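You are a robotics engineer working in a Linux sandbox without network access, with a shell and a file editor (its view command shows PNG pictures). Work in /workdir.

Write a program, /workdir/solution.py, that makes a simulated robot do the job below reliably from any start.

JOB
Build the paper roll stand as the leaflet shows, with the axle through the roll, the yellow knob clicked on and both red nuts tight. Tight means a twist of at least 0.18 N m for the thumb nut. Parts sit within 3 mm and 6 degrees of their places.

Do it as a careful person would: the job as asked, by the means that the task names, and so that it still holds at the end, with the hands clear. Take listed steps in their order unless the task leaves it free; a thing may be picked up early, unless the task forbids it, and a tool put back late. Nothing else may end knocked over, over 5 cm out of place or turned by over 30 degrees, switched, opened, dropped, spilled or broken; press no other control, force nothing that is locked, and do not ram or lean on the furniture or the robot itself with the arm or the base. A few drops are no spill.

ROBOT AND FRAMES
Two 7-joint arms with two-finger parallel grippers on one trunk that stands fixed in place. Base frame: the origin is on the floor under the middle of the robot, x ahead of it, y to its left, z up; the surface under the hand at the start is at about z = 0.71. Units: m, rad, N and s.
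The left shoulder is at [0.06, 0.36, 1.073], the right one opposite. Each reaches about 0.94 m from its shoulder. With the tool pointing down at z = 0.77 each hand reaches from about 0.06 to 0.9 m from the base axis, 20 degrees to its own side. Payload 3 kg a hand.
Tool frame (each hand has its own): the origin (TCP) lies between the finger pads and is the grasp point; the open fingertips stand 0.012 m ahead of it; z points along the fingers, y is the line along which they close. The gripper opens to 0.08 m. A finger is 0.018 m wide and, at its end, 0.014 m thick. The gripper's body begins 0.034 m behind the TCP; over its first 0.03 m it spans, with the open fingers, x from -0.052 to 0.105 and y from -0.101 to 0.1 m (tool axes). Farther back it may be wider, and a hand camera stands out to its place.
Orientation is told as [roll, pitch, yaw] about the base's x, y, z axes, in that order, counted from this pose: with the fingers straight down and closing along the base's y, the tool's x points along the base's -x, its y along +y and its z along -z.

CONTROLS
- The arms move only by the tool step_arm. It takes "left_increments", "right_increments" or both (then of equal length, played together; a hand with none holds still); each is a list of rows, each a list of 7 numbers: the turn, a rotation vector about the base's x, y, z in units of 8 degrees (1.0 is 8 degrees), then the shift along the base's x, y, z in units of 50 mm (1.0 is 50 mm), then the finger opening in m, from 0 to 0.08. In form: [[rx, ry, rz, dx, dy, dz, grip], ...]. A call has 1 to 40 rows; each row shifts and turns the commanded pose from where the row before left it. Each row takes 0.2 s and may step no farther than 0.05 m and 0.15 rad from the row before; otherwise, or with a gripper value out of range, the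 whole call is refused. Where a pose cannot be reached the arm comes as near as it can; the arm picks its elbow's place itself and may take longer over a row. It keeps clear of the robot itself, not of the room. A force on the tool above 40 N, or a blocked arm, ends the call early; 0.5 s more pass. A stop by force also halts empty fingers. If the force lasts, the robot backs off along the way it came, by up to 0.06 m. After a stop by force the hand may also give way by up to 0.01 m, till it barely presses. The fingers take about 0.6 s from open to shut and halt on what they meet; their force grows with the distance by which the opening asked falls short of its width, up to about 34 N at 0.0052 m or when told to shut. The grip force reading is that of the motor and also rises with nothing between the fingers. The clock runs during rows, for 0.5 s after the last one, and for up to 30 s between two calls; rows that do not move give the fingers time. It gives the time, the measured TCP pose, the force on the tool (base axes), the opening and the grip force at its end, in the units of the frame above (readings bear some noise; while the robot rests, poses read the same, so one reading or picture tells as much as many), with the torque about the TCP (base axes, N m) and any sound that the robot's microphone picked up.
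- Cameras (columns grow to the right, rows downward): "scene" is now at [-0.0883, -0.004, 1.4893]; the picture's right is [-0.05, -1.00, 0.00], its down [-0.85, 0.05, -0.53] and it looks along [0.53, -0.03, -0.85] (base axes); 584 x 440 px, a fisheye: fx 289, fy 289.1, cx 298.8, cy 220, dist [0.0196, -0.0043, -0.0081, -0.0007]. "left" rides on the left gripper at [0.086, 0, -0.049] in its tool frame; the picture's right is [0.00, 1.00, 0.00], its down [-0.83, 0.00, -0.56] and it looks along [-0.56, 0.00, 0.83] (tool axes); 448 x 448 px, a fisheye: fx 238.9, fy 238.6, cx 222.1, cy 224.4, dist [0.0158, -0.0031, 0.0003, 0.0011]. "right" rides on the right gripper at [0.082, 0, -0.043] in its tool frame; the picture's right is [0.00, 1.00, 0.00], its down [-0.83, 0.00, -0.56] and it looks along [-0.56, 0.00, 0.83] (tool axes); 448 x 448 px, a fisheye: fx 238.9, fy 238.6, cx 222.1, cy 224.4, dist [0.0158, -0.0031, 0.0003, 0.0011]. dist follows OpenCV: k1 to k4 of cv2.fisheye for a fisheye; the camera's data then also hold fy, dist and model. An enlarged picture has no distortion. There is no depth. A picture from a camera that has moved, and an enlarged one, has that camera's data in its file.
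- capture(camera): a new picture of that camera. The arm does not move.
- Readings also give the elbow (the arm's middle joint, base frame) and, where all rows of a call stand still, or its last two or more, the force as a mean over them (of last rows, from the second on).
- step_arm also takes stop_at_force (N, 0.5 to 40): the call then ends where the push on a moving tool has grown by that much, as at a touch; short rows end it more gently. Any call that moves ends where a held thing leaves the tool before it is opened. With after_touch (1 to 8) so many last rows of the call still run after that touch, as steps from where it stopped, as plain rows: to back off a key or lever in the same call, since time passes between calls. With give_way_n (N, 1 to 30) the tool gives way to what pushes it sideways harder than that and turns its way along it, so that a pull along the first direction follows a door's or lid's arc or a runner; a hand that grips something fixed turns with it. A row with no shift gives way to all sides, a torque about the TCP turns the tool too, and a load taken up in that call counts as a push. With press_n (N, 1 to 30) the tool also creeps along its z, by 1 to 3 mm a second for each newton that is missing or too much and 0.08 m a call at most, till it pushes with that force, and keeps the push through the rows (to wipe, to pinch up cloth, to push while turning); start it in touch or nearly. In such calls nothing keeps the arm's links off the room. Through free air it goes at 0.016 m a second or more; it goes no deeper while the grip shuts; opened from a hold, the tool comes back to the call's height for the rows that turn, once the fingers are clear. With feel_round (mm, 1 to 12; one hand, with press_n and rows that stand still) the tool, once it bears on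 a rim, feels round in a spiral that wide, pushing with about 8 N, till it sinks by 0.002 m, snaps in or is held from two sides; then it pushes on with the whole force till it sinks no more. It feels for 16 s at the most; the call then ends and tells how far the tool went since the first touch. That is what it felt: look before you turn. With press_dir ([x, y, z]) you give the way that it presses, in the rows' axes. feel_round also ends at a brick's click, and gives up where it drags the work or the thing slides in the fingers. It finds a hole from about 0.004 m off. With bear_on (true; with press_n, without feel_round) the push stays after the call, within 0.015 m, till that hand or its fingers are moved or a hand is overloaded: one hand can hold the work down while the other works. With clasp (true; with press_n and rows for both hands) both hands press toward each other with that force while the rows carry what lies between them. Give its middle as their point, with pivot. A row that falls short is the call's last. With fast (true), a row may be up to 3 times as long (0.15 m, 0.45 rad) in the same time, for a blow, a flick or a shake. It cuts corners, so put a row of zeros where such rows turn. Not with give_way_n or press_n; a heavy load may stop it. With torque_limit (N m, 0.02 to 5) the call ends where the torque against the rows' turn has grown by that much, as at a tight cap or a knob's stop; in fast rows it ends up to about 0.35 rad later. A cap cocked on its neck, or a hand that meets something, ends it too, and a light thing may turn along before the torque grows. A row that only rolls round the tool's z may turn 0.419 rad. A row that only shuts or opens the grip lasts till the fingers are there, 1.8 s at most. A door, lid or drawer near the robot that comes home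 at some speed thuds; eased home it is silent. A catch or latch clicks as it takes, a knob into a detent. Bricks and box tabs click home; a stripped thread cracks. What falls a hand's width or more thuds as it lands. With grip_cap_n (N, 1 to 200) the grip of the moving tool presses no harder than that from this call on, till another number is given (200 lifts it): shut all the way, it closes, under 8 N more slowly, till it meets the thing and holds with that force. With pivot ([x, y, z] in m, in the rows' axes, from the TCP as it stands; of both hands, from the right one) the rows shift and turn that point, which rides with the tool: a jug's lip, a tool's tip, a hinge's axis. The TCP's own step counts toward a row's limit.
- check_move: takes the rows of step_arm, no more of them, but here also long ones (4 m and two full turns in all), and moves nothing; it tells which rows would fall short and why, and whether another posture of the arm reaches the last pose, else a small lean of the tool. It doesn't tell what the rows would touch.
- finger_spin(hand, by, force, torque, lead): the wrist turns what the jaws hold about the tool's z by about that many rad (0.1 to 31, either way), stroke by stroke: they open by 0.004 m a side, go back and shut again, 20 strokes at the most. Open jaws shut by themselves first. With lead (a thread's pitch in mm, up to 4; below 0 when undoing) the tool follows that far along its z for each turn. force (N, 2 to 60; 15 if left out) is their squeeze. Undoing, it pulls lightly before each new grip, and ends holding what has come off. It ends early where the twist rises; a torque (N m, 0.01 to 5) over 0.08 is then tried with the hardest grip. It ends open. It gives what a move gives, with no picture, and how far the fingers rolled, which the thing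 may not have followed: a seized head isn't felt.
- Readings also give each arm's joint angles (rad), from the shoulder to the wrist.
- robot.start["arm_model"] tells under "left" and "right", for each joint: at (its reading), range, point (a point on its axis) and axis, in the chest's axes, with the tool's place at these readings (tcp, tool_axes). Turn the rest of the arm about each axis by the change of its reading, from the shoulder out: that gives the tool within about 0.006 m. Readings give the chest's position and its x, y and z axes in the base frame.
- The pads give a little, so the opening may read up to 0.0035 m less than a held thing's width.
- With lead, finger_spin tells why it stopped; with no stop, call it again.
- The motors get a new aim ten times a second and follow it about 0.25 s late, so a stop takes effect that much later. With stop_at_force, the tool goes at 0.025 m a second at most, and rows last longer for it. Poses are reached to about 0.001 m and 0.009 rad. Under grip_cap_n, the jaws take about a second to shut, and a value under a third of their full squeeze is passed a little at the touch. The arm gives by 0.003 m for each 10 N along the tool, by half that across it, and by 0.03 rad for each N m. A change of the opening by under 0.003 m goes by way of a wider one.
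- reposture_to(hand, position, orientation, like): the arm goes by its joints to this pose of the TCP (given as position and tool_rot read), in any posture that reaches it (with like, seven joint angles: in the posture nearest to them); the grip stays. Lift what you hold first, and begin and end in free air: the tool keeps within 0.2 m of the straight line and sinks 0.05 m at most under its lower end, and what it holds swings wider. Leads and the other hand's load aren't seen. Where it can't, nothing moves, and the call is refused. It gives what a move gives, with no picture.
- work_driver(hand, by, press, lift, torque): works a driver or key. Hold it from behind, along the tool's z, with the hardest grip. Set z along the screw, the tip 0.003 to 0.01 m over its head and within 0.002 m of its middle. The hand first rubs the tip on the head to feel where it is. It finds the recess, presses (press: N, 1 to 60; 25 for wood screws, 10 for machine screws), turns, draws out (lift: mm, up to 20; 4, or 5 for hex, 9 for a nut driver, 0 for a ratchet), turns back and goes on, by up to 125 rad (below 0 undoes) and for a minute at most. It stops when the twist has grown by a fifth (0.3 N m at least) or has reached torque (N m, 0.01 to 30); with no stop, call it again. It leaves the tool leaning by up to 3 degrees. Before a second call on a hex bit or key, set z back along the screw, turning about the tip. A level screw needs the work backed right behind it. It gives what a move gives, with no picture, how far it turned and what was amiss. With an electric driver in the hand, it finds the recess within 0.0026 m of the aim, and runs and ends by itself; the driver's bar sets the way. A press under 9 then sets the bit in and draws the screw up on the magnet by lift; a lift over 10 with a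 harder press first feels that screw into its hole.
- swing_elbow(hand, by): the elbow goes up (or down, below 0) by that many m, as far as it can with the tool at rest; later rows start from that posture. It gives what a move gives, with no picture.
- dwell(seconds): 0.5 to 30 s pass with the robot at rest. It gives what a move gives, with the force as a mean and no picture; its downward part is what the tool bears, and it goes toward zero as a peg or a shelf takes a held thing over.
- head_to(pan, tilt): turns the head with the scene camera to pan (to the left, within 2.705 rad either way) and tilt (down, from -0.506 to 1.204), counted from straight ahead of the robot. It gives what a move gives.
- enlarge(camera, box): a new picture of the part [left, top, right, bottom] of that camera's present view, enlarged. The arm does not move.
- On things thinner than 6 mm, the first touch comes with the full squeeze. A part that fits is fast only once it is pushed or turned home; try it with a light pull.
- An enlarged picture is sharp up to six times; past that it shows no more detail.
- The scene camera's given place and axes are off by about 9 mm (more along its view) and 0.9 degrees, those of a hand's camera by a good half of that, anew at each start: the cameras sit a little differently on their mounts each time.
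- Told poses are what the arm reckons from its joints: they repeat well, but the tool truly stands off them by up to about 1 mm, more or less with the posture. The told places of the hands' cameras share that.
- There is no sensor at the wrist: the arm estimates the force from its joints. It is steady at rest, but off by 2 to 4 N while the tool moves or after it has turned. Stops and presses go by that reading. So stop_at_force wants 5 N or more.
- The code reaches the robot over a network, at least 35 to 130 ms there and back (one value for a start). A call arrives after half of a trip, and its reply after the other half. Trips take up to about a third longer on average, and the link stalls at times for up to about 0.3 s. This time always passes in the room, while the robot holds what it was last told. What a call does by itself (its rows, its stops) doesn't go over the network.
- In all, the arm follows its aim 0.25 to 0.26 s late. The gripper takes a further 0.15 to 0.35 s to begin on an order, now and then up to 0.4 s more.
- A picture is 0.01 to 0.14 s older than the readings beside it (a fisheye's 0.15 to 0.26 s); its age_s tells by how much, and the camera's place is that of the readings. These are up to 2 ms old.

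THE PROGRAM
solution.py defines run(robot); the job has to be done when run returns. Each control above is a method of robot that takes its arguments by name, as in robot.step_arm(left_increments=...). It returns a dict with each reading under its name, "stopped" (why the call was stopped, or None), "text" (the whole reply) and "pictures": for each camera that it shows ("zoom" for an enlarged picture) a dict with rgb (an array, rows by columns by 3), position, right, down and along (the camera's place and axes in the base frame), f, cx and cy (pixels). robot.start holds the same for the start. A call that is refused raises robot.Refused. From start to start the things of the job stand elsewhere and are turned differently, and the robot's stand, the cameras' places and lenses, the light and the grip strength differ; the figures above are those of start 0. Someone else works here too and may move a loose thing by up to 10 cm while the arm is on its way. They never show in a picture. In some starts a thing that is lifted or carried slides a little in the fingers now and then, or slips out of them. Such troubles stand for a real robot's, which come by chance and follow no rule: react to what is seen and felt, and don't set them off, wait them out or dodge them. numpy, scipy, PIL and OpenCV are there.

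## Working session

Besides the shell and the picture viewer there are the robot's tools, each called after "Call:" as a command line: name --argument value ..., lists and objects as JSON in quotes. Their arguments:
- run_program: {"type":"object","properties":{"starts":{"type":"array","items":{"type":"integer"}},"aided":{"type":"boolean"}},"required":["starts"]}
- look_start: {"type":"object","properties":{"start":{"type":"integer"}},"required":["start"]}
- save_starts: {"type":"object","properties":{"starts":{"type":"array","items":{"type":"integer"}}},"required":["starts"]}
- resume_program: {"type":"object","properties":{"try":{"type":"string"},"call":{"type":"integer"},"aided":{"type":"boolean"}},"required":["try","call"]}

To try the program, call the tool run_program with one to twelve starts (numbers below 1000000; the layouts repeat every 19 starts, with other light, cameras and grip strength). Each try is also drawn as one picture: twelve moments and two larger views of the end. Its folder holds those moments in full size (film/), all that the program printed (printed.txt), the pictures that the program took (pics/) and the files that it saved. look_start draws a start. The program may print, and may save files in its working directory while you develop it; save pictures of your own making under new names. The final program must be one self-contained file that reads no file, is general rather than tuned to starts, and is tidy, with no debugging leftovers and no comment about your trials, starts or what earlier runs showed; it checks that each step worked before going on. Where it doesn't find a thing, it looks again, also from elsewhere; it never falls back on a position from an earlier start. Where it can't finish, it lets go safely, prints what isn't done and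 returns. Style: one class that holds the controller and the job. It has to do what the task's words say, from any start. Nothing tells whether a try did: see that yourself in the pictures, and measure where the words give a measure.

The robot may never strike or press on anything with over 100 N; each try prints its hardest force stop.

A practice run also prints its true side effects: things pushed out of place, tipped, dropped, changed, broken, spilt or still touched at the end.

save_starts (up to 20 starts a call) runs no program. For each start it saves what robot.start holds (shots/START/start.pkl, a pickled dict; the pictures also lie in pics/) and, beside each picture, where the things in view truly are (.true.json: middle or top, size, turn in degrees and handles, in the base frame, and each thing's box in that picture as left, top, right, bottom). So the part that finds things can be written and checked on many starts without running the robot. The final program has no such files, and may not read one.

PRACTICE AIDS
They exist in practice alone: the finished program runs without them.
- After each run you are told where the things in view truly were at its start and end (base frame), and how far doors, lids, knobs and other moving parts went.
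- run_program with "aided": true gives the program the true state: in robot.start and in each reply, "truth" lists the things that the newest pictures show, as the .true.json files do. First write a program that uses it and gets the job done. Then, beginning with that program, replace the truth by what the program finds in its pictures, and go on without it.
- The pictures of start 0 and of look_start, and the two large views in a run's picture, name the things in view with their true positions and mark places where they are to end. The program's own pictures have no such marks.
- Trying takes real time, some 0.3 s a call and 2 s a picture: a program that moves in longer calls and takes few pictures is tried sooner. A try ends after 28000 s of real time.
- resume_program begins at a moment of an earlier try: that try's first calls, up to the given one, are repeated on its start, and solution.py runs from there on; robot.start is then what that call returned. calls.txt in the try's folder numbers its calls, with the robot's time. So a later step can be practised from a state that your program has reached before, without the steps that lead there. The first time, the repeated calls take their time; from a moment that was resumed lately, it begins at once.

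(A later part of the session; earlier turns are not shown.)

```bash
cd /workdir && cat src/30_find.py src/90_run.py; cat t.py; cat t_pry.py; cat build.py; cat dev.py
```

```text
    # ------------------------------------------------------------ finding

    def floor(self, pose):
        """The height of the board, tray or table under a place."""
        for support, height in (("board", 0.02), ("small tray", 0.004), ("large tray", 0.004)):
            if support in self.where:
                offset = carry(inv(self.where[support]), pose[:3, 3])
                if (np.abs(offset[:2]) < shape_of(support).solids[0].half[:2] - 0.005).all():
                    return TABLE + height
        return TABLE

    def occupied(self, name, eye, point):
        """Whether what shows at a point is known to be something other than this part."""
        column = point + np.outer(np.linspace(-0.08, 0.08, 17), [0, 0, 1])
        alike = [other for other in self.where if other != name and other not in self.carried()
                 and (shape_of(other) is shape_of(name) or (name, other) == ("roll", "ledge"))]
        return (any(distance(shape_of(other).solids[:3], carry(inv(self.where[other]), column)).min() < 0.006
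                    for other in alike)
                or any(np.linalg.norm(np.cross(unit(point - eye), place - eye)) < 0.02 for place in self.mistaken))

    def spot(self, view, name):
        """Looks for a loose part in a picture; tells whether it is there."""
        known, eye, flat = self.where, self.camera(view)[:3, 3], name == "board" or "tray" in name
        lowest, moved = points_of(name)[:, 2].min(), name in self.home and not flat
        heights = np.array([0.0] if name in SMALL else [0.0, 0.03, 0.08]) - lowest if moved else [shape_of(name).rest]
        resting, askew = doubt(6, 6, 0.6, 0.2, 0.2, 2), doubt(6, 6, 5, 4, 4, 3)
        guesses, found = [], []
        for height in heights:
            for rank, pose in enumerate(self.candidates(view, name, TABLE + height)):
                lift = 0 if flat else max(self.floor(pose) - lowest - pose[2, 3], 0)
                pose = at(*(eye - pose[:3, 3]) * lift / (eye[2] - pose[2, 3])) @ pose
                handicap = (0.04 if "tray" in name else 0.01) * rank
                if name != "board" or not self.home or apart(pose, known[name])[1] < 90:
                    guesses.append((pose, resting, handicap))
                if moved:
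                    guesses += [(way, askew, handicap) for way in ways_to_lie(name, pose)]
                elif name == "ledge":  # it may rest on a tray's rim
                    guesses.append((pose, askew, handicap + 0.06))
        for pose, spread, handicap in guesses:
            self.where = {**known, name: pose}
            share = self.fit([view], {name: spread}, 0.010)[name] + 0.12 * ("tray" in name)
            if share > SEEN and self.evidence[0].seen > (0.3 if name in self.home else 0.5):
                found.append((share * (0.6 + 0.4 * self.evidence[0].filled.mean()) - handicap, self.where))
        share, where = max(found, key=lambda item: item[0], default=(0, None))
        self.where = where if share > SEEN else known
        return share > SEEN

    def search(self, first, *names):
        """Looks over the table, from one place after another, until these parts are found in their order."""
        missing = list(names)
        posts = [(0.42, 0.36, 0), (0.58, 0.33, 0), (0.48, 0.08, -20), (0.4, 0.5, -60), (0.62, 0.1, -90)]
        if names[0] in self.where:
            x, y = self.where[names[0]][:2, 3]
            posts.insert(0, (np.clip(x, 0.4, 0.62), np.clip(y * SIDE[first], -0.05, 0.45), 0))
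        for (x, y, yaw), hand in product(posts, (first, OTHER[first])):
            if not self.held[hand]:
                self.go(hand, at(x, y * SIDE[hand], TABLE + 0.35) @ down(yaw * SIDE[hand], 15))
            view = self.look(hand)
            while missing and self.spot(view, missing[0]):
                missing.pop(0)
            if not self.held[hand] and (missing or hand != first):
                self.park(hand)
            if not missing:
                return
        self.mistaken.clear()
        raise RuntimeError(f"the {missing[0]} is not to be seen")

    def examine(self, hand, name, guesses):
        """Makes out from two near views which of these guesses fits a part; tells whether any does."""
        points = np.vstack([carry(pose, points_of(name)[::4]) for pose in guesses])
        low, high = points.min(0), points.max(0)
        views, found = [], []
        for yaws, tilt in (((0, 30, -30, 60, -60), 22), ((-75, 75, -50, 50, -100, 100), 48)):
            self.watch(hand, (low + high) / 2, [yaw * SIDE[hand] for yaw in yaws], 0.16 + 0.4 * max(high - low), tilt)
            views.append(self.look(hand, points, 0.025))
        usual = raised(level(guesses[0]), TABLE + shape_of(name).rest), doubt(8, 8, 0.6, 0.2, 0.2, 7)
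        for self.where[name], spread in [usual, *((pose, doubt(8, 8, 8, 7, 7, 7)) for pose in guesses)]:
            self.fit(views, {name: spread}, 0.016)
            found.append((self.fit(views, {name: LOOSE}, 0.005)[name], self.where[name]))
        share, self.where[name] = max(found, key=lambda item: item[0])
        if name in ("axle", "roll"):
            direction = self.where[name][:3, 0]
            self.where[name] = level(self.where[name]) @ turn("y", -np.degrees(np.arcsin(direction[2])))
        if share > SEEN:
            self.doubted.discard(name)
        return share > SEEN

    def find_again(self, name):
        """Finds a part that has been moved or dropped. The axle may be in the roll."""
        hand = "right" if name in SMALL or name in FORKS else "left"
        if self.held[hand]:
            self.put_down(hand)
        self.park(OTHER[hand])
        if name in self.riders("roll"):
            depth = -self.mounted.pop(name)[1][0, 3]
            guesses = [self.where["roll"] @ turn("z", flip) @ at(-x, 0, -0.0035)
                       for flip in (0, 180) for x in depth + np.arange(-0.075, 0.08, 0.015) if x > 0.1]
            if self.examine(hand, name, guesses):
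                self.note_axle()
                return
        before = self.where[name]
        self.mounted.pop(name, None)
        self.search(hand, name)
        if name == "board":
            self.watch(hand, self.where[name][:3, 3], [0, -30, 30], 0.32, 25)
            self.measure({hand: self.corners(name)}, {name: BOARD})
        elif not self.examine(hand, name, ways_to_lie(name, self.where[name])):
            self.mistaken.append(carry(self.where[name], centre_of(name)))
            self.where[name] = before
            raise RuntimeError(f"what looked like the {name} is something else")

    def note_axle(self):
        """Counts the axle as riding in the roll, which then points the way the axle does."""
        if self.where["roll"][:3, 0] @ self.where["axle"][:3, 0] < 0:
            self.where["roll"] = self.where["roll"] @ turn("z", 180)
        self.mounted["axle"] = "roll", at(carry(inv(self.where["roll"]), self.where["axle"][:3, 3])[0], 0, -0.0035)

    def calibrate(self):
        """Finds how the cameras truly sit on the hands and which way round the board lies, from six views of it."""
        views = []
        for hand in HANDS:
            self.correction[hand] = np.eye(4)
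            for reach, yaw, tilt in ((0.34, 0, 16), (0.27, -85, 38), (0.27, 35, 34)):
                poses = [self.facing(hand, self.where["board"][:3, 3], reach, yaw * share * SIDE[hand], tilt + more)
                         for share in (1, 0.7) for more in (0, 10, 20)]
                self.go(hand, poses[self.choose(hand, poses)])
                views.append(self.look(hand, self.corners("board"), 0.025))
            self.park(hand)
        board, results = raised(level(self.where["board"]), TABLE + 0.02), []
        for flip in (0, 180):
            self.where["board"], self.correction = board @ turn("z", flip), dict.fromkeys(HANDS, np.eye(4))
            self.fit(views, {"board": doubt(8, 8, 0.03, 0.05, 0.05, 3)}, 0.02, calibrate=True)
            shares = [self.agreement([e for e in self.evidence if e.view is view]) for view in views]
            results.append((shares, self.where["board"], self.correction))
        shares, self.where["board"], self.correction = max(results, key=lambda result: sum(result[0]))
        if min(shares) < SEEN - 0.12:
            raise RuntimeError("the board does not show alike in all pictures")

    def measure(self, cameras, spreads, search=0.006):
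        """Measures parts anew. cameras: for each hand that looks, its points of interest.

        Each part has to be about where it is expected, but a held one may have slid in the fingers.
        Parts other than the first may be out of sight."""
        if "board" in spreads:
            self.where["board"] = raised(level(self.where["board"]), TABLE + 0.02)
        views = [self.look(hand, points) for hand, points in cameras.items()]
        before, results = (self.where, self.in_hand), []
        wide = {}
        while len(results) < 1 + bool(wide):
            self.where, self.in_hand = map(dict, before)
            if wide:
                self.fit(views, wide, search * 3)
            shares = self.fit(views, spreads, search)
            shares = {name: share for i, (name, share) in enumerate(shares.items())
                      if i == 0 or sum(e.length.sum() for e in self.evidence if e.name == name) > 15}
            results.append((np.mean(list(shares.values())) - 0.03 * bool(wide), shares, self.where, self.in_hand))
            wide = {name: SLID if name in self.held.values() else spreads[name] * 3 for name, share in shares.items()
                    if name in self.held.values() or share < SEEN + 0.1} or wide
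        _, shares, self.where, self.in_hand = max(results, key=lambda result: result[0])
        glimpsed = set(list(shares)[1:]) & set(self.riders("board"))
        if missed := [name for name, share in shares.items() if share < SEEN - (0.25 if name in glimpsed else 0.07)]:
            self.where, self.in_hand = before
            self.doubted.update(missed)
            raise RuntimeError(f"the {missed[0]} is not where it was")
        self.doubted -= set(shares)

    def watch(self, hand, point, yaws, reach=0.28, tilt=50):
        """Brings a free hand's camera to look at a point, with the first of these headings that it can take."""
        poses = [self.facing(hand, point, reach + more, yaw, tilt - steeper)
                 for more, steeper in ((0, 0), (0, 12), (0.06, 6), (0.06, 22), (0.03, 45)) for yaw in yaws]
        self.go(hand, poses[self.choose(hand, poses, room=0.03)])

    def around(self, name, x=0.0, y=0.0, z=0.0, size=0.03):
        """Points that span a ball around a place on a part."""
        return carry(self.where[name], np.vstack([np.eye(3), -np.eye(3)]) * size + [x, y, z])

    def on_board(self, name):
        return inv(self.where["board"]) @ self.where[name]

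    def confirm(self, name, seat, cameras, spread=LOOSE / 2):
        """Counts a part as mounted once it is seen in that seat on the board; in doubt, a closer look decides."""
        def sits():
            marks = [[0, 0, 0], [0.04, 0, 0]] if name in FORKS else ENDS
            off = np.linalg.norm(carry(self.on_board(name), marks) - carry(seat, marks), axis=1).max()
            return off < 0.0045 and not self.doubted

        self.where[name] = self.where["board"] @ seat
        with suppress(RuntimeError):
            self.measure(cameras, {name: spread, "board": BOARD / 2})
        if not sits():
            self.find_again("board")
            if not (self.examine("left", name, [self.where["board"] @ seat]) and sits()):
                self.doubted.add(name)
                raise RuntimeError(f"the {name} does not sit in its place")
        self.mounted[name] = "board", seat

    # ------------------------------------------------------------ handling

    def close_on(self, hand, name):
        self.set_grip(hand, 0.0)
        if not -0.006 < self.opening(hand) - width_of(name) < 0.003:
            self.set_grip(hand, width_of(name) + 0.018)
            self.doubted.add(name)
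            raise RuntimeError(f"the fingers did not close on the {name} as they should")
        if name in SMALL:
            x, y, _ = self.tool(hand)[:3, 1] @ self.where[name][:3, :3]
            self.where[name] = self.where[name] @ turn("z", np.degrees(np.arctan2(-x, y)))
        self.held[hand], self.in_hand[hand] = name, inv(self.tool(hand)) @ self.where[name]

    def let_go(self, hand, back=0.05, extra=0.016):
        """Opens the fingers a little and draws them back."""
        self.held[hand] = None
        self.entry.pop(hand, None)
        self.set_grip(hand, min(self.opening(hand) + extra, OPEN))
        if back:
            self.move(hand, self.aim[hand] @ at(z=-back))

    def take(self, hand, name, grasps, spread):
        """Grips a part at the first of these grasps, given in its frame, that is free; tells whether one is."""
        def goal(grasp):
            pose = self.where[name] @ grasp
            return at(z=max(self.floor(pose) + 0.0015 - self.hull(hand, pose)[:, 2].min(), 0)) @ pose

        self.set_grip(hand, width_of(name) + 0.011)
        within = ["axle"] if name == "roll" and "axle" in self.mounted else []
        if (index := self.best_of(hand, map(goal, grasps), [name, *within], back=0.07)) is None:
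            return False
        grasp = grasps[index]
        self.go(hand, goal(grasp) @ at(z=-0.07))
        self.measure({hand: self.corners(name)}, {name: spread})
        self.move(hand, goal(grasp) @ at(z=-0.028), speed=0.1)
        self.measure({hand: self.corners(name)}, {name: spread / 2})
        self.move(hand, goal(grasp) @ at(z=-0.024), settle=0)
        if not self.creep(hand, goal(grasp)):
            self.doubted.add(name)
            raise RuntimeError(f"the {hand} hand met something on its way to the {name}")
        self.close_on(hand, name)
        return True

    def deepen(self, hand, depth):
        """Slips the fingers further down over what they hold, opened so little that they pass a rim beside it."""
        name = self.held[hand]
        self.let_go(hand, 0, width_of(name) + 0.0015 - self.opening(hand))
        self.creep(hand, at(z=-depth) @ self.aim[hand], 0.005, 6)
        self.close_on(hand, name)

    def grasp(self, hand, name, grasp, spread):
        """Grips a part that cannot be laid elsewhere."""
        if not self.take(hand, name, [grasp], spread):
            raise RuntimeError(f"the {hand} hand cannot get at the {name}")

    def fetch(self, hand, name, grasp, heading=0):
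        """Picks up a loose part at this grasp, a round one with the hand turned as near to heading as can be.

        One that has tumbled or lies awkwardly is first laid right."""
        for _ in range(4):
            if self.held[hand] == name:
                return
            self.park(OTHER[hand])
            pose = self.where[name]
            grasps = [turn("x", 180 * (name in FORKS and pose[2, 2] < 0)) @ grasp]
            upright = pose[2, 2] > 0.8 or name in FORKS
            if name in SMALL and upright:
                if abs(pose[2, 3] - self.floor(pose)) < 0.005:
                    pose = self.where[name] = raised(level(pose), self.floor(pose))
                yaws = sorted(YAWS, key=lambda yaw: abs(self.heading(hand, pose @ turn("z", yaw) @ grasp)[0] - heading))
                grasps = [at(z=height) @ turn("z", yaw) @ grasp for height in (0, 0.005) for yaw in yaws]
            if upright and self.take(hand, name, grasps, RESTING):
                return
            self.lay_right(hand, name)
        raise RuntimeError(f"the {name} does not come to lie right")

    def lay_right(self, hand, name):
        """Takes a part any way it can be taken and lays it down where it is easy to get at."""
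        if not self.take(hand, name, grasps_of(name, self.where[name]), LOOSE / 2):
            self.doubted.add(name)
            raise RuntimeError(f"the {hand} hand cannot get at the {name}")
        self.put_down(hand)
        self.examine(hand, name, ways_to_lie(name, self.where[name]))
        self.find_doubted()

    def bring(self, hand, target):
        """The tool pose that puts the held part at target."""
        return target @ inv(self.where[self.held[hand]]) @ self.aim[hand]

    def line_up(self, hand, target, spreads, cameras, marks, precision=0.0005):
        """Measures the held part against its seat and moves it until its marks are where target() has them."""
        name = self.held[hand]
        for attempt in range(6):
            if attempt < 3:
                self.measure(cameras, {part: spread / (1 + 2 * attempt) for part, spread in spreads.items()})
            miss = carry(target(), marks) - carry(self.where[name], marks)
            if np.linalg.norm(miss, axis=1).max() < precision * (1 + attempt / 2):
                self.entry.setdefault(hand, self.aim[hand])
                return
            shift_only = len(marks) == 1 and apart(self.where[name], target())[1] < 0.6
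            goal = at(*miss[0]) @ self.where[name] if shift_only else target()
            self.move(hand, self.bring(hand, goal), speed=0.05, settle=3)
        raise RuntimeError(f"the {name} cannot be lined up")

    def put_down(self, hand):
        """Lays a long part back where it lay at first, and any other at the most open place on the small tray."""
        name = self.held[hand]
        if name in SMALL or name in FORKS:
            others = np.vstack([self.corners(other) for other in self.where if other != name and "tray" not in other])
            places = [carry(self.where["small tray"], [x, y, 0.004])
                      for x, y in product((-0.05, -0.025, 0, 0.025, 0.05), repeat=2)]
            place = max(places, key=lambda place: np.linalg.norm(others - place, axis=1).min())
            middle = carry(self.in_hand[hand], centre_of(name))
            poses = [at(*place) @ down(yaw, setting_lean(name, self.in_hand[hand])[0]) @ at(*-middle) for yaw in YAWS]
            poses = [at(z=place[2] - self.hull(hand, pose)[:, 2].min()) @ pose for pose in poses]
            if name in FORKS:
                poses.sort(key=lambda pose: abs(wrap(yaw_of(pose @ self.in_hand[hand]) - yaw_of(self.home[name]))))
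        else:
            lying = self.home[name] @ (at(z=0.016) @ turn("x", 180) if self.in_hand[hand][2, 2] > 0 else at())
            poses = [at(x) @ lying @ inv(self.in_hand[hand]) for x in (0, -0.012, 0.012, -0.025, 0.025)]
        pose = poses[self.choose(hand, [at(z=0.005) @ pose for pose in poses], ["small tray", "large tray"])]
        self.go(hand, at(z=0.02) @ pose)
        self.creep(hand, pose, 0.008, 6)
        self.doubted |= {name, *self.riders(name)}
        self.let_go(hand)

    def find_doubted(self):
        fixed = set(self.riders("board")) - set(NUTS)
        self.doubted = {"board" if name in fixed else name for name in self.doubted}
        while self.doubted:
            self.find_again(min(self.doubted, key=lambda name: (name != "board", name == "axle", name)))

    def recover(self):
        """Gets the hands clear after something has gone wrong, and looks for the parts that may have moved."""
        self.note(self.robot.dwell(seconds=2))
        self.aim = {hand: self.tool(hand) for hand in HANDS}
        for hand in filter(self.lost, HANDS):
            self.doubted |= {self.held[hand], *self.riders(self.held[hand])}
            self.held[hand] = None
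        for hand, name in self.held.items():
            with suppress(RuntimeError):
                if name and (name in self.mounted or name == self.held[OTHER[hand]]):
                    self.let_go(hand)
                elif name and hand in self.entry:
                    self.creep(hand, self.entry.pop(hand), 0.03, 15)
                elif not name and self.aim[hand][2, 3] < TABLE + 0.25:
                    self.let_go(hand, 0.05, 0.016 * (self.grip[hand] == 0))
        for hand in sorted(HANDS, key=lambda hand: self.held[hand] is not None):
            if self.held[hand] in self.doubted:
                self.put_down(hand)
            if not self.held[hand]:
                self.set_grip(hand, OPEN)
            if not self.held[hand] or self.twist(hand) > 1.2:
                try:
                    self.park(hand)
                except self.robot.Refused:
                    self.park(OTHER[hand])
                    self.park(hand)
        if self.home:
            self.find_doubted()
        for hand in HANDS:
            if not self.held[hand]:
                self.park(hand)


def run(robot):
    StandBuilder(robot).build()
def main(s):
    s.build()
def main(s):
    h='right'
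    def st(tag):
        s.reading={**s.reading,**s.robot.capture(camera=h)}
        r=s.reading; log(tag,round(s.tool(h)[2,3]*1000,1),'F',np.array(r[h+'_contact_force']),'T',np.array(r[h+'_wrist_torque']),'o',s.opening(h),'FL',np.array(r['left_contact_force']),r.get('heard'),[(t['centre'][2],t['tilt'],t['yaw']) for t in r.get('truth',[]) if 'knob' in t['name'] or 'small' in t['name']])
    tray=s.where['small tray']; k=s.where['knob']=raised(level(s.where['knob']),0.7145)
    grasps=[inv(k)@at(*k[:3,3])@at(z=0.016)@down(y,0) for y in (86,60,45,30,0)]
    assert s.take(h,'knob',grasps,LYING); st('taken')
    s.set_grip('left',0.0)
    K=s.where['knob'][:3,3]
    poses=[at(K[0]+dx,K[1]+dy,0.714+0.016)@down(yaw,-20) for dx,dy in ((.045,.05),(.05,.06),(.05,.075),(.05,.09),(.05,.11),(.05,.125)) for yaw in (-94,-110,-130,-75)]
    log([round(s.clearance('left',p,['small tray','fork1','fork2'])*1000) for p in poses])
    for p in poses:
        if s.clearance('left',p,['small tray','fork1','fork2'])>-0.002 and s.reaches('left',at(0,.1,.12)@p,at(0,.01,.03)@p,p): break
    log('press at',show(p),K)
    s.move('left',at(0,.1,.12)@p,at(0,.01,.03)@p,at(z=.004)@p); s.creep('left',at(z=-.008)@p,0.005,12); st('touch')
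    for i in range(10):
        s.play({h:[at(z=0.0015)@s.aim[h]]*3}); st(f'pull {i}')
        if s.reading['left_contact_force'][2]>25 or s.reading['right_contact_force'][2]<-25: break
    for ang in [8]*4+[-8]*8:
        g=at(*K)@turn('z',ang)@at(*-K)@s.aim[h]
        s.play({h:[g]*3}); st(f'twist {ang}')
    s.robot.capture(camera='scene')
"build.py            -> final solution.py;  build.py MAIN.py [mark.pkl] -> dev build (optionally resuming from a saved state)"
import sys,glob,base64,zlib,pickle
files=sorted(glob.glob('/workdir/src/[0-9]*.py'))
if len(sys.argv)>1: files=[f for f in files if not f.endswith('90_run.py')]
s=''.join(open(f).read() for f in files)
if len(sys.argv)>1:
    s+='\n'+open('/workdir/dev.py').read()+'\n'+open('/workdir/'+sys.argv[1]).read()
    if len(sys.argv)>2:
        d=open(sys.argv[2],'rb').read(); s+=f'\nSTATE={base64.b64encode(zlib.compress(d))!r}\n'; print('resume at call',pickle.loads(d)['calls'])
open('/workdir/solution.py','w').write(s)

# ---- development hooks
import pickle, time, traceback, base64, zlib, sys, builtins
np.set_printoptions(precision=2, suppress=True, linewidth=170)
LOG=[]
def log(*a): LOG.append(' '.join(map(str,a)))
def print(*a): log('>>>',*a); builtins.print(*a)
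def show(T): return f'{np.round(T[:3,3]*1000,1)} {np.round(Rotation.from_matrix(T[:3,:3]).as_euler("xyz",degrees=True),1)}'
def overlay(view, evidence):
    im=np.clip(view.rgb*min(2.0,150/np.percentile(view.rgb,75)),0,255).astype(np.uint8).copy()
    for e in evidence:
        if e.view is view:
            for u,t in zip(e.pixels,e.trust): cv2.circle(im,(int(u[0]*16),int(u[1]*16)),14,(0,255,0) if t>.5 else (255,0,255),-1,cv2.LINE_AA,4)
    return im
STATE=None
class Spy:
    def __init__(s,r): s.r=r; s.start=r.start; s.Refused=r.Refused; s.n=0; s.felt=[]
    def __getattr__(s,k):
        f=getattr(s.r,k)
        def g(**a):
            s.n+=1
            r=f(**a); s.felt.append({x:y for x,y in r.items() if x.endswith(('opening','torque'))})
            opts={x:y for x,y in a.items() if 'increments' not in x and y!=200 and x not in('position','orientation','like')}
            if k=='check_move' and 'fall short' in r['text']: log(f' #{s.n} check:',r['text'][:10],r['text'][r['text'].find('('):][:150].replace('\n',' '))
            if k not in('capture','enlarge','check_move') and (opts or r.get('stopped') or r.get('heard') or 'out of reach' in r['text']):
                hs=[h for h in HANDS if h+'_increments' in a or a.get('hand')==h]
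                extra=[l for l in r['text'].split('\n') if not l.startswith(('left_','right_','time_s','chest','head pan','truth','left joints','right joints'))]
                log(f' #{s.n} t={r["time_s"]:.0f} {k} {opts}',*[f'{h[0]} {np.array(r[h+"_position"])*1000} F{np.array(r[h+"_contact_force"]).round(1)} T{np.array(r[h+"_wrist_torque"])} o{r[h+"_opening"]*1000:.1f}'+(str(np.array(r[h+'_joint angles'])) if k=='reposture_to' else '') for h in hs],' '.join(extra)[:400])
            return r
        return g
class Dev(StandBuilder):
    views=[]; n=0; quiet=False; fits=[]; skip=0
    def __init__(self,robot):
        robot=Spy(robot); self.stepno=0
        if STATE:
            self.__dict__.update(pickle.loads(zlib.decompress(base64.b64decode(STATE)))); robot.n=self.calls
            self.robot=robot; Dev.skip=self.stepno; self.stepno=0
        else: super().__init__(robot)
    def mark(self,label):
        d={k:v for k,v in self.__dict__.items() if k not in('robot','evidence')}; d['calls']=self.robot.n
        d['lens']={h:{k:v for k,v in l.items() if k!='rgb'} for h,l in self.lens.items()}
        d['reading']={k:v for k,v in self.reading.items() if k not in('pictures','text','arm_model')}
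        pickle.dump(d,open(f'mark_{label}.pkl','wb')); log(f'== {label} call {self.robot.n} t={self.reading["time_s"]:.0f}')
    def attempt(self,step,*a):
        if self.stepno<Dev.skip: self.stepno+=1; return True
        def traced(*a):
            try: step(*a)
            except Exception as e: log('!!',[f'{f.name}:{f.lineno}' for f in traceback.extract_tb(e.__traceback__)[1:]]); raise
        log('== begin',step.__name__,a)
        r=super().attempt(traced,*a); self.stepno+=1
        if r: self.mark(f'{self.stepno}')
        return r
    def recover(self):
        Dev.troubles=getattr(Dev,'troubles',0)+1; self.mark(f'T{Dev.troubles}'); log('recover',self.held,self.doubted); super().recover(); log('recovered',self.held)
    def look(self,*a,**k):
        v=super().look(*a,**k); v.index=len(self.views); self.views.append(v); return v
    def spot(self,view,name,*a,**k):
        self.quiet=True; self.tried=[]; r=super().spot(view,name,*a,**k); self.quiet=False
        log(' spot',name,'view',view.index,show(self.where[name]) if r else None,' '.join(sorted(self.tried)[::-1][:8])); return r
    tried=[]
    def confirm(self,name,seat,*a):
        try: super().confirm(name,seat,*a)
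        finally: log('  seat',name,show(inv(seat)@self.on_board(name)))
    def line_up(self,hand,target,spreads,cameras,marks,*a):
        super().line_up(hand,target,spreads,cameras,marks,*a); log('  lined',((carry(target(),marks)-carry(self.where[self.held[hand]],marks))*1000).ravel())
    def wrench(self,name,hand):
        self.robot.felt=[]; r=super().wrench(name,hand); f=[(x[hand+'_opening']*1000,x[hand+'_wrist_torque'][2]) for x in self.robot.felt[2:]]
        log('  wrench',f'{self.on_board(name)[2,3]*1000:.1f}',*np.array(f).T,round(r[0],2),r[1]); return r
    def examine(self,hand,name,guesses):
        self.quiet=True; self.tried=[]; first=len(self.views)
        try: r=super().examine(hand,name,guesses)
        finally: self.quiet=False
        log(' examine',name,'views',first,r,show(self.where[name]),' '.join(t[:4] for t in self.tried[1::2]))
        self.fit(self.views[-2:],{name:LOOSE/100},0.003); return r
    def measure(self,cameras,spreads,*a):
        before=dict(self.where); self.quiet=True; first=len(self.fits); got=[]
        self.got=got
        try: super().measure(cameras,spreads,*a)
        finally:
            self.quiet=False; self.got=None
            log(f' meas {first+1}-{len(self.fits)} #{self.robot.n}',' | '.join(f'{n} '+'/'.join(f'{g[n]:.2f}' for g in got if n in g)+f' {show(inv(before[n])@self.where[n])}' for n in spreads))
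    got=None
    def fit(self,views,spreads,*a,**k):
        before=dict(self.where); corr=dict(self.correction); self.evidence=[]
        r=super().fit(views,spreads,*a,**k)
        if self.quiet and self.got is None and self.evidence: self.tried.append(f'{list(r.values())[0]:.2f}*{np.mean([*self.evidence[0].filled,0]):.1f}')
        if self.got is not None or not self.quiet:
            Dev.n+=1
            if self.got is not None: self.got.append(r)
            else: log(f' fit {Dev.n} #{self.robot.n} v{[v.index for v in views]}',' | '.join(f'{n} {r[n]:.2f} {show(inv(before[n])@self.where[n])}' for n in r),[round(float(self.agreement([e for e in self.evidence if e.view is v])),2) for v in views])
            cv2.imwrite(f'fit{Dev.n:03d}.jpg',np.hstack([overlay(v,self.evidence) for v in views])[:,:,::-1])
            self.fits.append(dict(views=[v.index for v in views],spreads=spreads,a=a,k=k,where=before,corr=corr,mounted=dict(self.mounted),held=dict(self.held),reading={k:v for k,v in self.reading.items() if k.endswith(('position','rot','opening'))}))
        return r
    def dump(self):
        open('log.txt','w').write('\n'.join(LOG)+'\n')
        for v in self.views:
            v.contrast=None; v.lens={k:x for k,x in v.lens.items() if k!='rgb'}; v.rgb=cv2.imencode('.jpg',v.rgb,[1,97,cv2.IMWRITE_JPEG_SAMPLING_FACTOR,cv2.IMWRITE_JPEG_SAMPLING_FACTOR_444])[1]
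        pickle.dump(dict(views=self.views,fits=self.fits,where=self.where,corr=self.correction,mount=self.mount),open('log.pkl','wb'))
def run(robot):
    s=Dev(robot)
    try: main(s)
    except Exception: print(traceback.format_exc(limit=-3))
    s.dump()
```

```bash
cd /workdir && ls shots/18 shots/18/pics runs | head -70; cat shots/18/pics/000_right.true.json | head -c 2500; grep -n "^==" runs/028_start18/log.txt | head; grep -n "^==" runs/033_start18/log.txt | head; ls runs/ | grep 18
```

```text
runs:
002_start0
003_start0
004_start0
005_start0
006_start0
006_start11
006_start13
006_start16
006_start3
006_start9
007_start0
008_start0
009_start0
010_start0
011_start0
012_start0
013_start0
014_start0
015_start0
016_start0
017_start0
018_start0
019_start0
020_start0
021_start0
022_start0
023_start0
023_start1
023_start2
023_start5
023_start6
023_start7
024_start0
024_start1
024_start2
024_start5
024_start6
024_start7
025_start0
026_start1
026_start10
026_start11
026_start12
026_start13
026_start14
026_start2
026_start3
026_start4
026_start7
026_start8
026_start9
027_start9
028_start11
028_start12
028_start13
028_start14
028_start15
028_start16
028_start17
028_start18
028_start3
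028_start5
028_start8
028_start9
029_start18
030_start18
031_start18
032_start18
033_start13
{"time_s": 0.0, "things": [{"name": "roll stand board", "centre": [0.405, -0.039, 0.731], "size": [0.3, 0.15, 0.042], "yaw": 87.0, "tilt": 0, "foot_top_z": [0.71, 0.752], "box": [254, 27, 478, 190]}, {"name": "forked side piece", "centre": [0.471, -0.302, 0.72], "size": [0.012, 0.054, 0.109], "yaw": 9.0, "tilt": 90, "foot_top_z": [0.714, 0.726], "box": [148, 107, 199, 195]}, {"name": "forked side piece", "centre": [0.468, -0.392, 0.72], "size": [0.012, 0.054, 0.109], "yaw": 10.0, "tilt": 90, "foot_top_z": [0.714, 0.726], "box": [80, 109, 137, 195]}, {"name": "wooden axle", "centre": [0.39, 0.349, 0.729], "size": [0.028, 0.028, 0.281], "yaw": 171.0, "tilt": 90, "foot_top_z": [0.713, 0.745], "box": [480, 122, 489, 137]}, {"name": "drawing paper roll", "centre": [0.457, 0.339, 0.742], "size": [0.056, 0.056, 0.21], "yaw": 171.0, "tilt": 90, "foot_top_z": [0.712, 0.772], "box": [469, 149, 497, 196]}, {"name": "pen ledge", "centre": [0.547, 0.325, 0.729], "size": [0.27, 0.058, 0.016], "yaw": -99.0, "tilt": 0, "foot_top_z": [0.721, 0.737], "box": [442, 188, 498, 236]}, {"name": "paper clamp bar", "centre": [0.341, 0.357, 0.726], "size": [0.28, 0.022, 0.01], "yaw": -99.0, "tilt": 0, "foot_top_z": [0.721, 0.731]}, {"name": "thumb nut", "centre": [0.263, 0.028, 0.718], "size": [0.028, 0.028, 0.016], "yaw": 34.0, "tilt": 0, "foot_top_z": [0.71, 0.726], "box": [404, 10, 444, 51]}, {"name": "thumb nut", "centre": [0.281, -0.305, 0.718], "size": [0.028, 0.028, 0.016], "yaw": 98.0, "tilt": 0, "foot_top_z": [0.71, 0.726], "box": [148, -14, 181, 14]}, {"name": "axle knob", "centre": [0.32, -0.38, 0.725], "size": [0.028, 0.028, 0.021], "yaw": 176.0, "tilt": 0, "foot_top_z": [0.715, 0.736], "box":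 [83, 23, 122, 57]}, {"name": "small black parts tray", "centre": [0.431, -0.344, 0.715], "size": [0.21, 0.22, 0.011], "yaw": -94.0, "tilt": 0, "foot_top_z": [0.71, 0.721], "box": [35, 23, 235, 210]}, {"name": "pine green marker cap", "centre": [0.737, -0.341, 0.826], "size": [0.012, 0.013, 0.03], "yaw": -74.0, "tilt": 21, "foot_top_z": [0.81, 0.843], "box": [156, 333, 166, 351]}, {"name": "salmon marker cap", "centre": [0.749, -0.33, 0.829], "size": [0.012, 0.013, 0.03], "yaw": -101.0, "tilt": 16, "foot_top_z": [0.813, 0.845], "box": [164, 338, 173, 356]}, {"name": "emerald green marker cap", "centre": [0.683, -0.197, 0.716], "size": [0.012, 0.013, 0.03], "yaw": -77.0, "tilt": 90, "foot_top_z": [0.71, 0.722], "box": [238, 268, 257, 277]}, {"name": "lilac marker cap", "centre": [0.71:== begin survey ()
16:== 1 call 39 t=86
17:== begin mount_fork ('fork1',)
33:== 2 call 76 t=146
34:== begin turn_board ()
47:== 3 call 106 t=207
48:== begin mount_fork ('fork2',)
54:== T1 call 115 t=222
74:== 4 call 164 t=311
75:== begin mount_roll ()
1:== begin survey ()
16:== 1 call 49 t=92
18:== nut1 [ 280.1 -305.3  709.9] [0. 0. 0.]
106:== nut2 [261.9  29.1 710. ] [0. 0. 0.]
018_start0
028_start18
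029_start18
030_start18
031_start18
032_start18
033_start18
```

View /workdir/shots/18/pics/000_right.png

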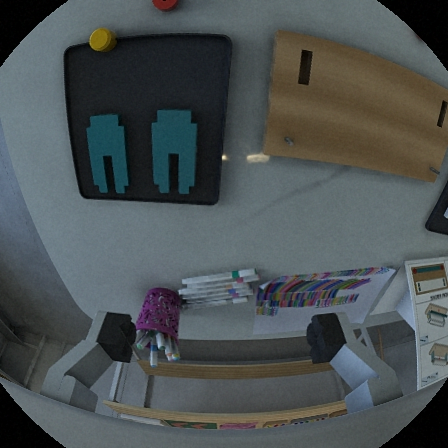

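```bash
cd /workdir && for r in 029 030 031 032; do echo == $r; cut -c1-230 runs/${r}_start18/log.txt | tail -22; done; grep -n "^==" runs/028_start18/log.txt; ls runs/028_start18 | head -30
```

```text
== 029
offset [-44.46 108.88   5.95]
 #46 t=105 reposture_to {'hand': 'right'} r [ 356.7 -563.8 1059.9] F[-0.1 -2.3  0. ] T[ 0.16  0.2  -0.21] o38.6[-0.6  -0.4   0.    2.48  0.    1.32  0.  ] 
 meas 1-1 #49 knob 0.83 [0.8 1.1 1.7] [-0.4  0.3 -0. ]
 meas 2-2 #51 knob 0.83 [ 0.2  0.2 -0.2] [ 0.1 -0.  -0. ]
 #53 t=118 step_arm {'stop_at_force': 9} r [ 320.8 -378.8  732.6] F[-2.6 -1.1  1.5] T[ 0.08 -0.37 -0.18] o38.6 
taken [ 320.7 -378.8  732.7] [179.9  -0.3 -93.9] F [-3.5 -0.1  1.5] T [ 0.05 -0.46 -0.22] o 0.0274 [-1.7  -0.79  2.2   2.83  1.88  0.65 -2.78] None [('axle knob', [0.32, -0.38, 0.725], 0), ('small bla', [0.432, -0.344, 0.715], 0)]
>>> Traceback (most recent call last):
  File "solution.py", line 1717, in main
    s.note(s.robot.capture(camera=h)); st('cap')
    ~~~~~~^^^^^^^^^^^^^^^^^^^^^^^^^^^
  File "solution.py", line 394, in note
    self.where[name] = self.tool(hand) @ self.in_hand[hand]
                       ~~~~~~~~~^^^^^^
  File "solution.py", line 381, in tool
    angles = np.degrees(self.reading[hand + "_tool_rot"])
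                        ~~~~~~~~~~~~^^^^^^^^^^^^^^^^^^^^
KeyError: 'right_tool_rot'

== 030
 meas 1-1 #49 knob 0.84 [0.8 1.3 1.5] [-0.4  0.3 -0. ]
 meas 2-2 #51 knob 0.83 [ 0.4  0.  -0.1] [ 0.1 -0.  -0. ]
 #53 t=118 step_arm {'stop_at_force': 9} r [ 320.6 -378.6  732.2] F[-2.7 -0.7  1.3] T[ 0.05 -0.24 -0.1 ] o38.6 
taken [ 320.5 -378.5  732.3] [180.   -0.4 -94.2] F [-3.4  0.5  1.1] T [-0.03 -0.36 -0.11] o 0.0274 [-1.71 -0.79  2.2   2.83  1.88  0.64 -2.78] None [('axle knob', [0.321, -0.38, 0.725], 0), ('small bla', [0.432, -0.344, 0.715], 0)
cap [ 320.5 -378.5  732.3] [180.   -0.4 -94.2] F [-3.4  0.5  1.1] T [-0.03 -0.36 -0.11] o 0.0274 [-1.71 -0.79  2.2   2.83  1.88  0.64 -2.78] None [('axle knob', [0.321, -0.38, 0.725], 0), ('small bla', [0.432, -0.344, 0.715], 0)]
tilt 4 True [ 321.6 -379.1  734.4] [176.5  -0.9 -94.1] F [-2.7 -2.4  1. ] T [ 0.27 -0.46 -0.09] o 0.0274 [-1.72 -0.78  2.19  2.82  1.75  0.65 -2.69] None [('axle knob', [0.321, -0.38, 0.728], 2), ('small bla', [0.432, -0.344, 0.71
tilt 8 True [ 322.7 -379.1  736.1] [172.6  -0.9 -94.1] F [-0.7 -2.3  1.7] T [ 0.3  -0.21 -0.28] o 0.0279 [-1.74 -0.78  2.17  2.81  1.61  0.68 -2.6 ] None [('axle knob', [0.322, -0.381, 0.73], 3), ('small bla', [0.433, -0.344, 0.71
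tilt 12 True [ 323.7 -379.   737.7] [168.9  -1.4 -94. ] F [-2.5 -1.4  2.6] T [ 0.24 -0.51 -0.11] o 0.0286 [-1.74 -0.79  2.15  2.79  1.48  0.72 -2.52] None [('axle knob', [0.323, -0.38, 0.732], 4), ('small bla', [0.433, -0.344, 0.7
tilt 16 True [ 325.3 -379.3  739.5] [165.3  -1.4 -93.9] F [-2.6 -2.4  4.3] T [ 0.19 -0.95 -0.36] o 0.0293 [-1.75 -0.8   2.13  2.77  1.37  0.78 -2.46] None [('axle knob', [0.323, -0.38, 0.733], 3), ('small bla', [0.434, -0.344, 0.7
tilt 20 True [ 327.  -379.6  741.2] [161.2  -1.5 -93.9] F [-2.  -2.   3.1] T [ 0.11 -0.85 -0.33] o 0.0295 [-1.77 -0.82  2.11  2.73  1.27  0.85 -2.4 ] None [('axle knob', [0.324, -0.381, 0.733], 3), ('small bla', [0.434, -0.345, 0.
tilt 24 True [ 328.3 -379.3  741.5] [156.8  -2.  -93.6] F [-2.3 -0.8  1.7] T [-0.13 -0.6  -0.43] o 0.0293 [-1.79 -0.84  2.1   2.69  1.18  0.92 -2.34] None [('axle knob', [0.324, -0.381, 0.731], 2), ('small bla', [0.434, -0.344, 0.
 #68 t=131 step_arm {} r [ 331.1 -379.3  746.4] F[-1.4 -0.6  2. ] T[ 0.11 -0.14 -0.03] o0.0 stopped in row 5 (right hand): the held thing left the tool; the commanded pose is now the measured one
>>> Traceback (most recent call last):
  File "solution.py", line 1704, in run
    try: main(s)
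         ~~~~^^^
  File "solution.py", line 1721, in main
    ok=s.play({h:s.route(h,[goal],0.01)+[goal]*2}); s.reading={**s.reading,**s.robot.capture(camera=h)}; st(f'tilt {ang} {ok}')
  File "solution.py", line 451, in play
    raise RuntimeError("a part slipped out of the fingers")
RuntimeError: a part slipped out of the fingers

== 031
pull 12 [ 357.  -563.5 1072.7] [180.  -15.  145.6] F [-0.7  0.  -1.3] T [-0.13  0.05 -0.06] o 0.0386 FL [ 2.  -1.9 -0.2] None [('axle knob', [0.32, -0.38, 0.725], 0, 176.0), ('small bla', [0.431, -0.344, 0.715], 0, -94.0)]
pull 13 [ 356.8 -563.6 1073.7] [180.  -15.  145.6] F [-1.2 -0.4 -1.4] T [-0.14  0.04 -0.05] o 0.0386 FL [ 2.1 -2.3  0. ] None [('axle knob', [0.32, -0.38, 0.725], 0, 176.0), ('small bla', [0.431, -0.344, 0.715], 0, -94.0)]
twist 5 [ 373.2 -559.4 1073.5] [180.  -15.  150.6] F [-1.4 -0.7 -0.7] T [ 0.02 -0.18 -0.02] o 0.0386 FL [ 1.  -2.5  0.6] None [('axle knob', [0.32, -0.38, 0.725], 0, 176.0), ('small bla', [0.431, -0.344, 0.715], 0, -94.0)]
twist 5 [ 388.2 -553.9 1074. ] [179.9 -15.  155.4] F [ 0.3 -2.5 -1.7] T [ 0.13  0.15 -0.04] o 0.0386 FL [ 1.8 -2.6 -0.1] None [('axle knob', [0.32, -0.38, 0.725], 0, 176.0), ('small bla', [0.431, -0.344, 0.715], 0, -94.0)]
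twist 5 [ 403.6 -547.4 1074.1] [179.9 -15.  160.5] F [ 1.1 -1.4 -1.5] T [ 0.24  0.42 -0.3 ] o 0.0386 FL [ 1.6 -1.7 -0.4] None [('axle knob', [0.32, -0.38, 0.725], 0, 176.0), ('small bla', [0.431, -0.344, 0.715], 0, -94.0)]
twist 5 [ 416.9 -539.6 1074.1] [179.8 -15.  165.8] F [ 0.5 -0.6 -1.6] T [ 0.05  0.18 -0.12] o 0.0386 FL [ 0.5 -1.8 -0.8] None [('axle knob', [0.32, -0.38, 0.725], 0, 176.0), ('small bla', [0.431, -0.344, 0.715], 0, -94.0)]
twist 5 [ 430.4 -529.9 1073.5] [179.8 -15.  170.8] F [ 0.1 -0.4 -2.3] T [-0.02  0.06 -0.14] o 0.0386 FL [ 1.4 -2.1  0.2] None [('axle knob', [0.32, -0.38, 0.725], 0, 176.0), ('small bla', [0.431, -0.344, 0.715], 0, -94.0)]
twist -5 [ 417.4 -539.2 1074.2] [179.8 -14.9 165.6] F [ 0.7 -0.4 -1.4] T [-0.11 -0.01 -0.29] o 0.0386 FL [ 1.  -1.3  2. ] None [('axle knob', [0.32, -0.38, 0.725], 0, 176.0), ('small bla', [0.431, -0.344, 0.715], 0, -94.0)]
twist -5 [ 403.3 -547.1 1073.7] [179.9 -15.  160.6] F [ 1.3 -0.2 -1.7] T [ 0.02  0.15 -0.05] o 0.0386 FL [ 0.8 -2.3  1.1] None [('axle knob', [0.32, -0.38, 0.725], 0, 176.0), ('small bla', [0.431, -0.344, 0.715], 0, -94.0)]
twist -5 [ 387.9 -554.1 1073.5] [-180.   -15.   155.7] F [ 0.3 -0.9 -0.9] T [ 0.11  0.1  -0.29] o 0.0386 FL [ 1.1 -2.7  0.6] None [('axle knob', [0.32, -0.38, 0.725], 0, 176.0), ('small bla', [0.431, -0.344, 0.715], 0, -94.0)]
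twist -5 [ 372.9 -559.3 1073.9] [180.  -15.1 150.7] F [-0.6 -0.8 -0.5] T [ 0.1   0.02 -0.2 ] o 0.0386 FL [ 1.3 -1.6 -0.2] None [('axle knob', [0.32, -0.38, 0.725], 0, 176.0), ('small bla', [0.432, -0.344, 0.715], 0, -94.0)]
twist -5 [ 357.4 -563.5 1074.2] [-179.9  -15.1  145.6] F [ 0.1 -0.6 -1. ] T [0.09 0.03 0.  ] o 0.0386 FL [ 1.2 -2.5 -0.1] None [('axle knob', [0.32, -0.38, 0.725], 0, 176.0), ('small bla', [0.432, -0.344, 0.715], 0, -94.0)]
twist -5 [ 340.4 -565.9 1074. ] [-179.9  -15.1  140.6] F [ 0.5 -1.1 -0.6] T [-0.01 -0.07 -0.27] o 0.0386 FL [ 1.6 -1.1  1.2] None [('axle knob', [0.32, -0.38, 0.725], 0, 176.0), ('small bla', [0.432, -0.344, 0.715], 0, -94.0)]
twist -5 [ 324.8 -567.2 1073.7] [-179.9  -15.1  135.6] F [ 0.2 -2.1 -1.1] T [ 0.23  0.11 -0.16] o 0.0386 FL [ 1.2 -1.5  0.4] None [('axle knob', [0.32, -0.38, 0.725], 0, 176.0), ('small bla', [0.432, -0.344, 0.715], 0, -94.0)]
twist -5 [ 308.3 -566.9 1073.9] [-179.8  -15.1  130.5] F [ 0.2 -1.1 -0.8] T [ 0.07  0.01 -0.15] o 0.0386 FL [ 1.5 -1.6  0.5] None [('axle knob', [0.32, -0.38, 0.725], 0, 176.0), ('small bla', [0.432, -0.344, 0.715], 0, -94.0)]
twist -5 [ 292.1 -565.5 1073.7] [179.8 -14.9 125.6] F [-0.1 -2.3  0. ] T [ 0.14  0.08 -0.2 ] o 0.0386 FL [ 0.2 -0.2 -0.8] None [('axle knob', [0.32, -0.38, 0.725], 0, 176.0), ('small bla', [0.432, -0.344, 0.715], 0, -94.0)]
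twist -5 [ 276.6 -562.  1074.1] [179.9 -15.  120.7] F [-0.9 -1.  -0.1] T [-0.03  0.03 -0.29] o 0.0386 FL [ 0.  -0.5  0.1] None [('axle knob', [0.32, -0.38, 0.725], 0, 176.0), ('small bla', [0.432, -0.344, 0.715], 0, -94.0)]
twist 5 [ 292.2 -565.2 1073.8] [179.9 -15.  125.6] F [ 0.3 -2.3 -0.6] T [ 0.03  0.04 -0.13] o 0.0386 FL [ 1.5 -1.4  0.5] None [('axle knob', [0.32, -0.38, 0.725], 0, 176.0), ('small bla', [0.432, -0.344, 0.715], 0, -94.0)]
twist 5 [ 308.2 -567.1 1073.8] [179.9 -14.9 130.7] F [-0.3 -2.7 -0.5] T [ 0.22 -0.01 -0.25] o 0.0386 FL [-0.2 -2.9  0.2] None [('axle knob', [0.32, -0.38, 0.725], 0, 176.0), ('small bla', [0.432, -0.344, 0.715], 0, -94.0)]
twist 5 [ 324.7 -567.  1073.9] [179.9 -15.  135.6] F [ 0.4 -1.2 -0.7] T [ 0.03  0.1  -0.24] o 0.0386 FL [ 0.  -2.  -0.8] None [('axle knob', [0.32, -0.38, 0.725], 0, 176.0), ('small bla', [0.432, -0.344, 0.715], 0, -94.0)]
twist 5 [ 340.9 -566.2 1074. ] [179.8 -14.9 140.5] F [-0.7 -1.3 -1.7] T [ 0.07  0.   -0.23] o 0.0386 FL [ 1.  -2.4  0.7] None [('axle knob', [0.32, -0.38, 0.725], 0, 176.0), ('small bla', [0.432, -0.345, 0.715], 0, -94.0)]
twist 5 [ 356.6 -563.8 1073.9] [-179.9  -15.2  145.3] F [-0.1 -0.6 -0.9] T [-0.12 -0.03 -0.34] o 0.0386 FL [-0.6 -1.4 -0.4] None [('axle knob', [0.32, -0.38, 0.725], 0, 176.0), ('small bla', [0.432, -0.345, 0.715], 0, -94.0)]
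== 032
 #46 t=105 reposture_to {'hand': 'right'} r [ 357.  -563.1 1059.8] F[ 0.3 -2.5 -0.4] T[ 0.21  0.26 -0.2 ] o38.6[-0.6  -0.4   0.    2.48 -0.    1.33  0.  ] 
 meas 1-1 #48 knob 0.84 [0.9 1.1 1.7] [-0.5  0.3 -0. ]
 meas 2-2 #51 knob 0.83 [ 0.2  0.2 -0.2] [0.1 0.  0. ]
 #53 t=118 step_arm {'stop_at_force': 9} r [ 320.6 -378.7  732.5] F[-2.2 -0.3  1.7] T[ 0.02 -0.21 -0.19] o38.6 
taken 732.5 F [-3.1 -0.1  1.6] T [-0.03 -0.24 -0.16] o 0.0274 FL [ 0.8 -1.1  0.2] None [(0.725, 0, 176.0), (0.715, 0, -94.0)]
[-11, -14, -16, -15, -3, -7, -15, -6, 0, -8, -7, -4, -5, -5, 2, -5, -5, -5, -5, -5, -5, -5, -7, -5]
 #57 check: left hand would fall short: row 20, 21, 22, 23, 24 (row 20: the arm would meet the other arm; short by 0.025 m and 0.07 rad; no clear posture reaches the last pose from here; it does with the tool turned by [-0.401, -0
 #58 check: left hand would fall short: row 23, 24, 25, 26, 27 (row 23: the arm would meet the other arm; short by 0.01 m and 0.035 rad; no clear posture reaches the last pose from here; it does with the tool turned by [-0.192, 0.
press at [ 370.2 -254.4  730. ] [-180.   20.  105.] [ 0.32 -0.38  0.72]
 #59 t=127 step_arm {} l [ 369.6 -187.1  815.8] F[-0.2 -0.6  2.3] T[0.14 0.38 0.15] o0.0 left hand out of reach, approached as far as the arm can: row 21 (row 21: the arm would meet the other arm; short by 0.017 m and 0.0 rad)
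>>> Traceback (most recent call last):
  File "solution.py", line 1704, in run
    try: main(s)
         ~~~~^^^
  File "solution.py", line 1723, in main
    s.move('left',at(0,.1,.12)@p,at(0,.01,.03)@p,at(z=.004)@p); s.creep('left',at(z=-.008)@p,0.005,12); st('touch')
    ~~~~~~^^^^^^^^^^^^^^^^^^^^^^^^^^^^^^^^^^^^^^^^^^^^^^^^^^^^
  File "solution.py", line 467, in move
    raise RuntimeError(f"the {hand} hand did not arrive ({self.reading['stopped'] or 'it fell short'})")
RuntimeError: the left hand did not arrive (it fell short)

1:== begin survey ()
16:== 1 call 39 t=86
17:== begin mount_fork ('fork1',)
33:== 2 call 76 t=146
34:== begin turn_board ()
47:== 3 call 106 t=207
48:== begin mount_fork ('fork2',)
54:== T1 call 115 t=222
74:== 4 call 164 t=311
75:== begin mount_roll ()
104:== T2 call 232 t=406
124:== T3 call 290 t=517
158:== 5 call 375 t=665
159:== begin mount_knob ()
168:== T4 call 406 t=736
173:== T5 call 409 t=742
178:== T6 call 412 t=746
183:== T7 call 415 t=751
188:== T8 call 418 t=755
193:== T9 call 421 t=760
198:== begin clear_hands ()
201:== 7 call 435 t=793
calls.txt
film
film.png
fit001.jpg
fit002.jpg
fit003.jpg
fit004.jpg
fit005.jpg
fit006.jpg
fit007.jpg
fit008.jpg
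fit009.jpg
fit010.jpg
fit011.jpg
fit012.jpg
fit013.jpg
fit014.jpg
fit015.jpg
fit016.jpg
fit017.jpg
fit018.jpg
fit019.jpg
fit020.jpg
fit021.jpg
fit022.jpg
fit023.jpg
fit024.jpg
fit025.jpg
fit026.jpg
fit027.jpg
```

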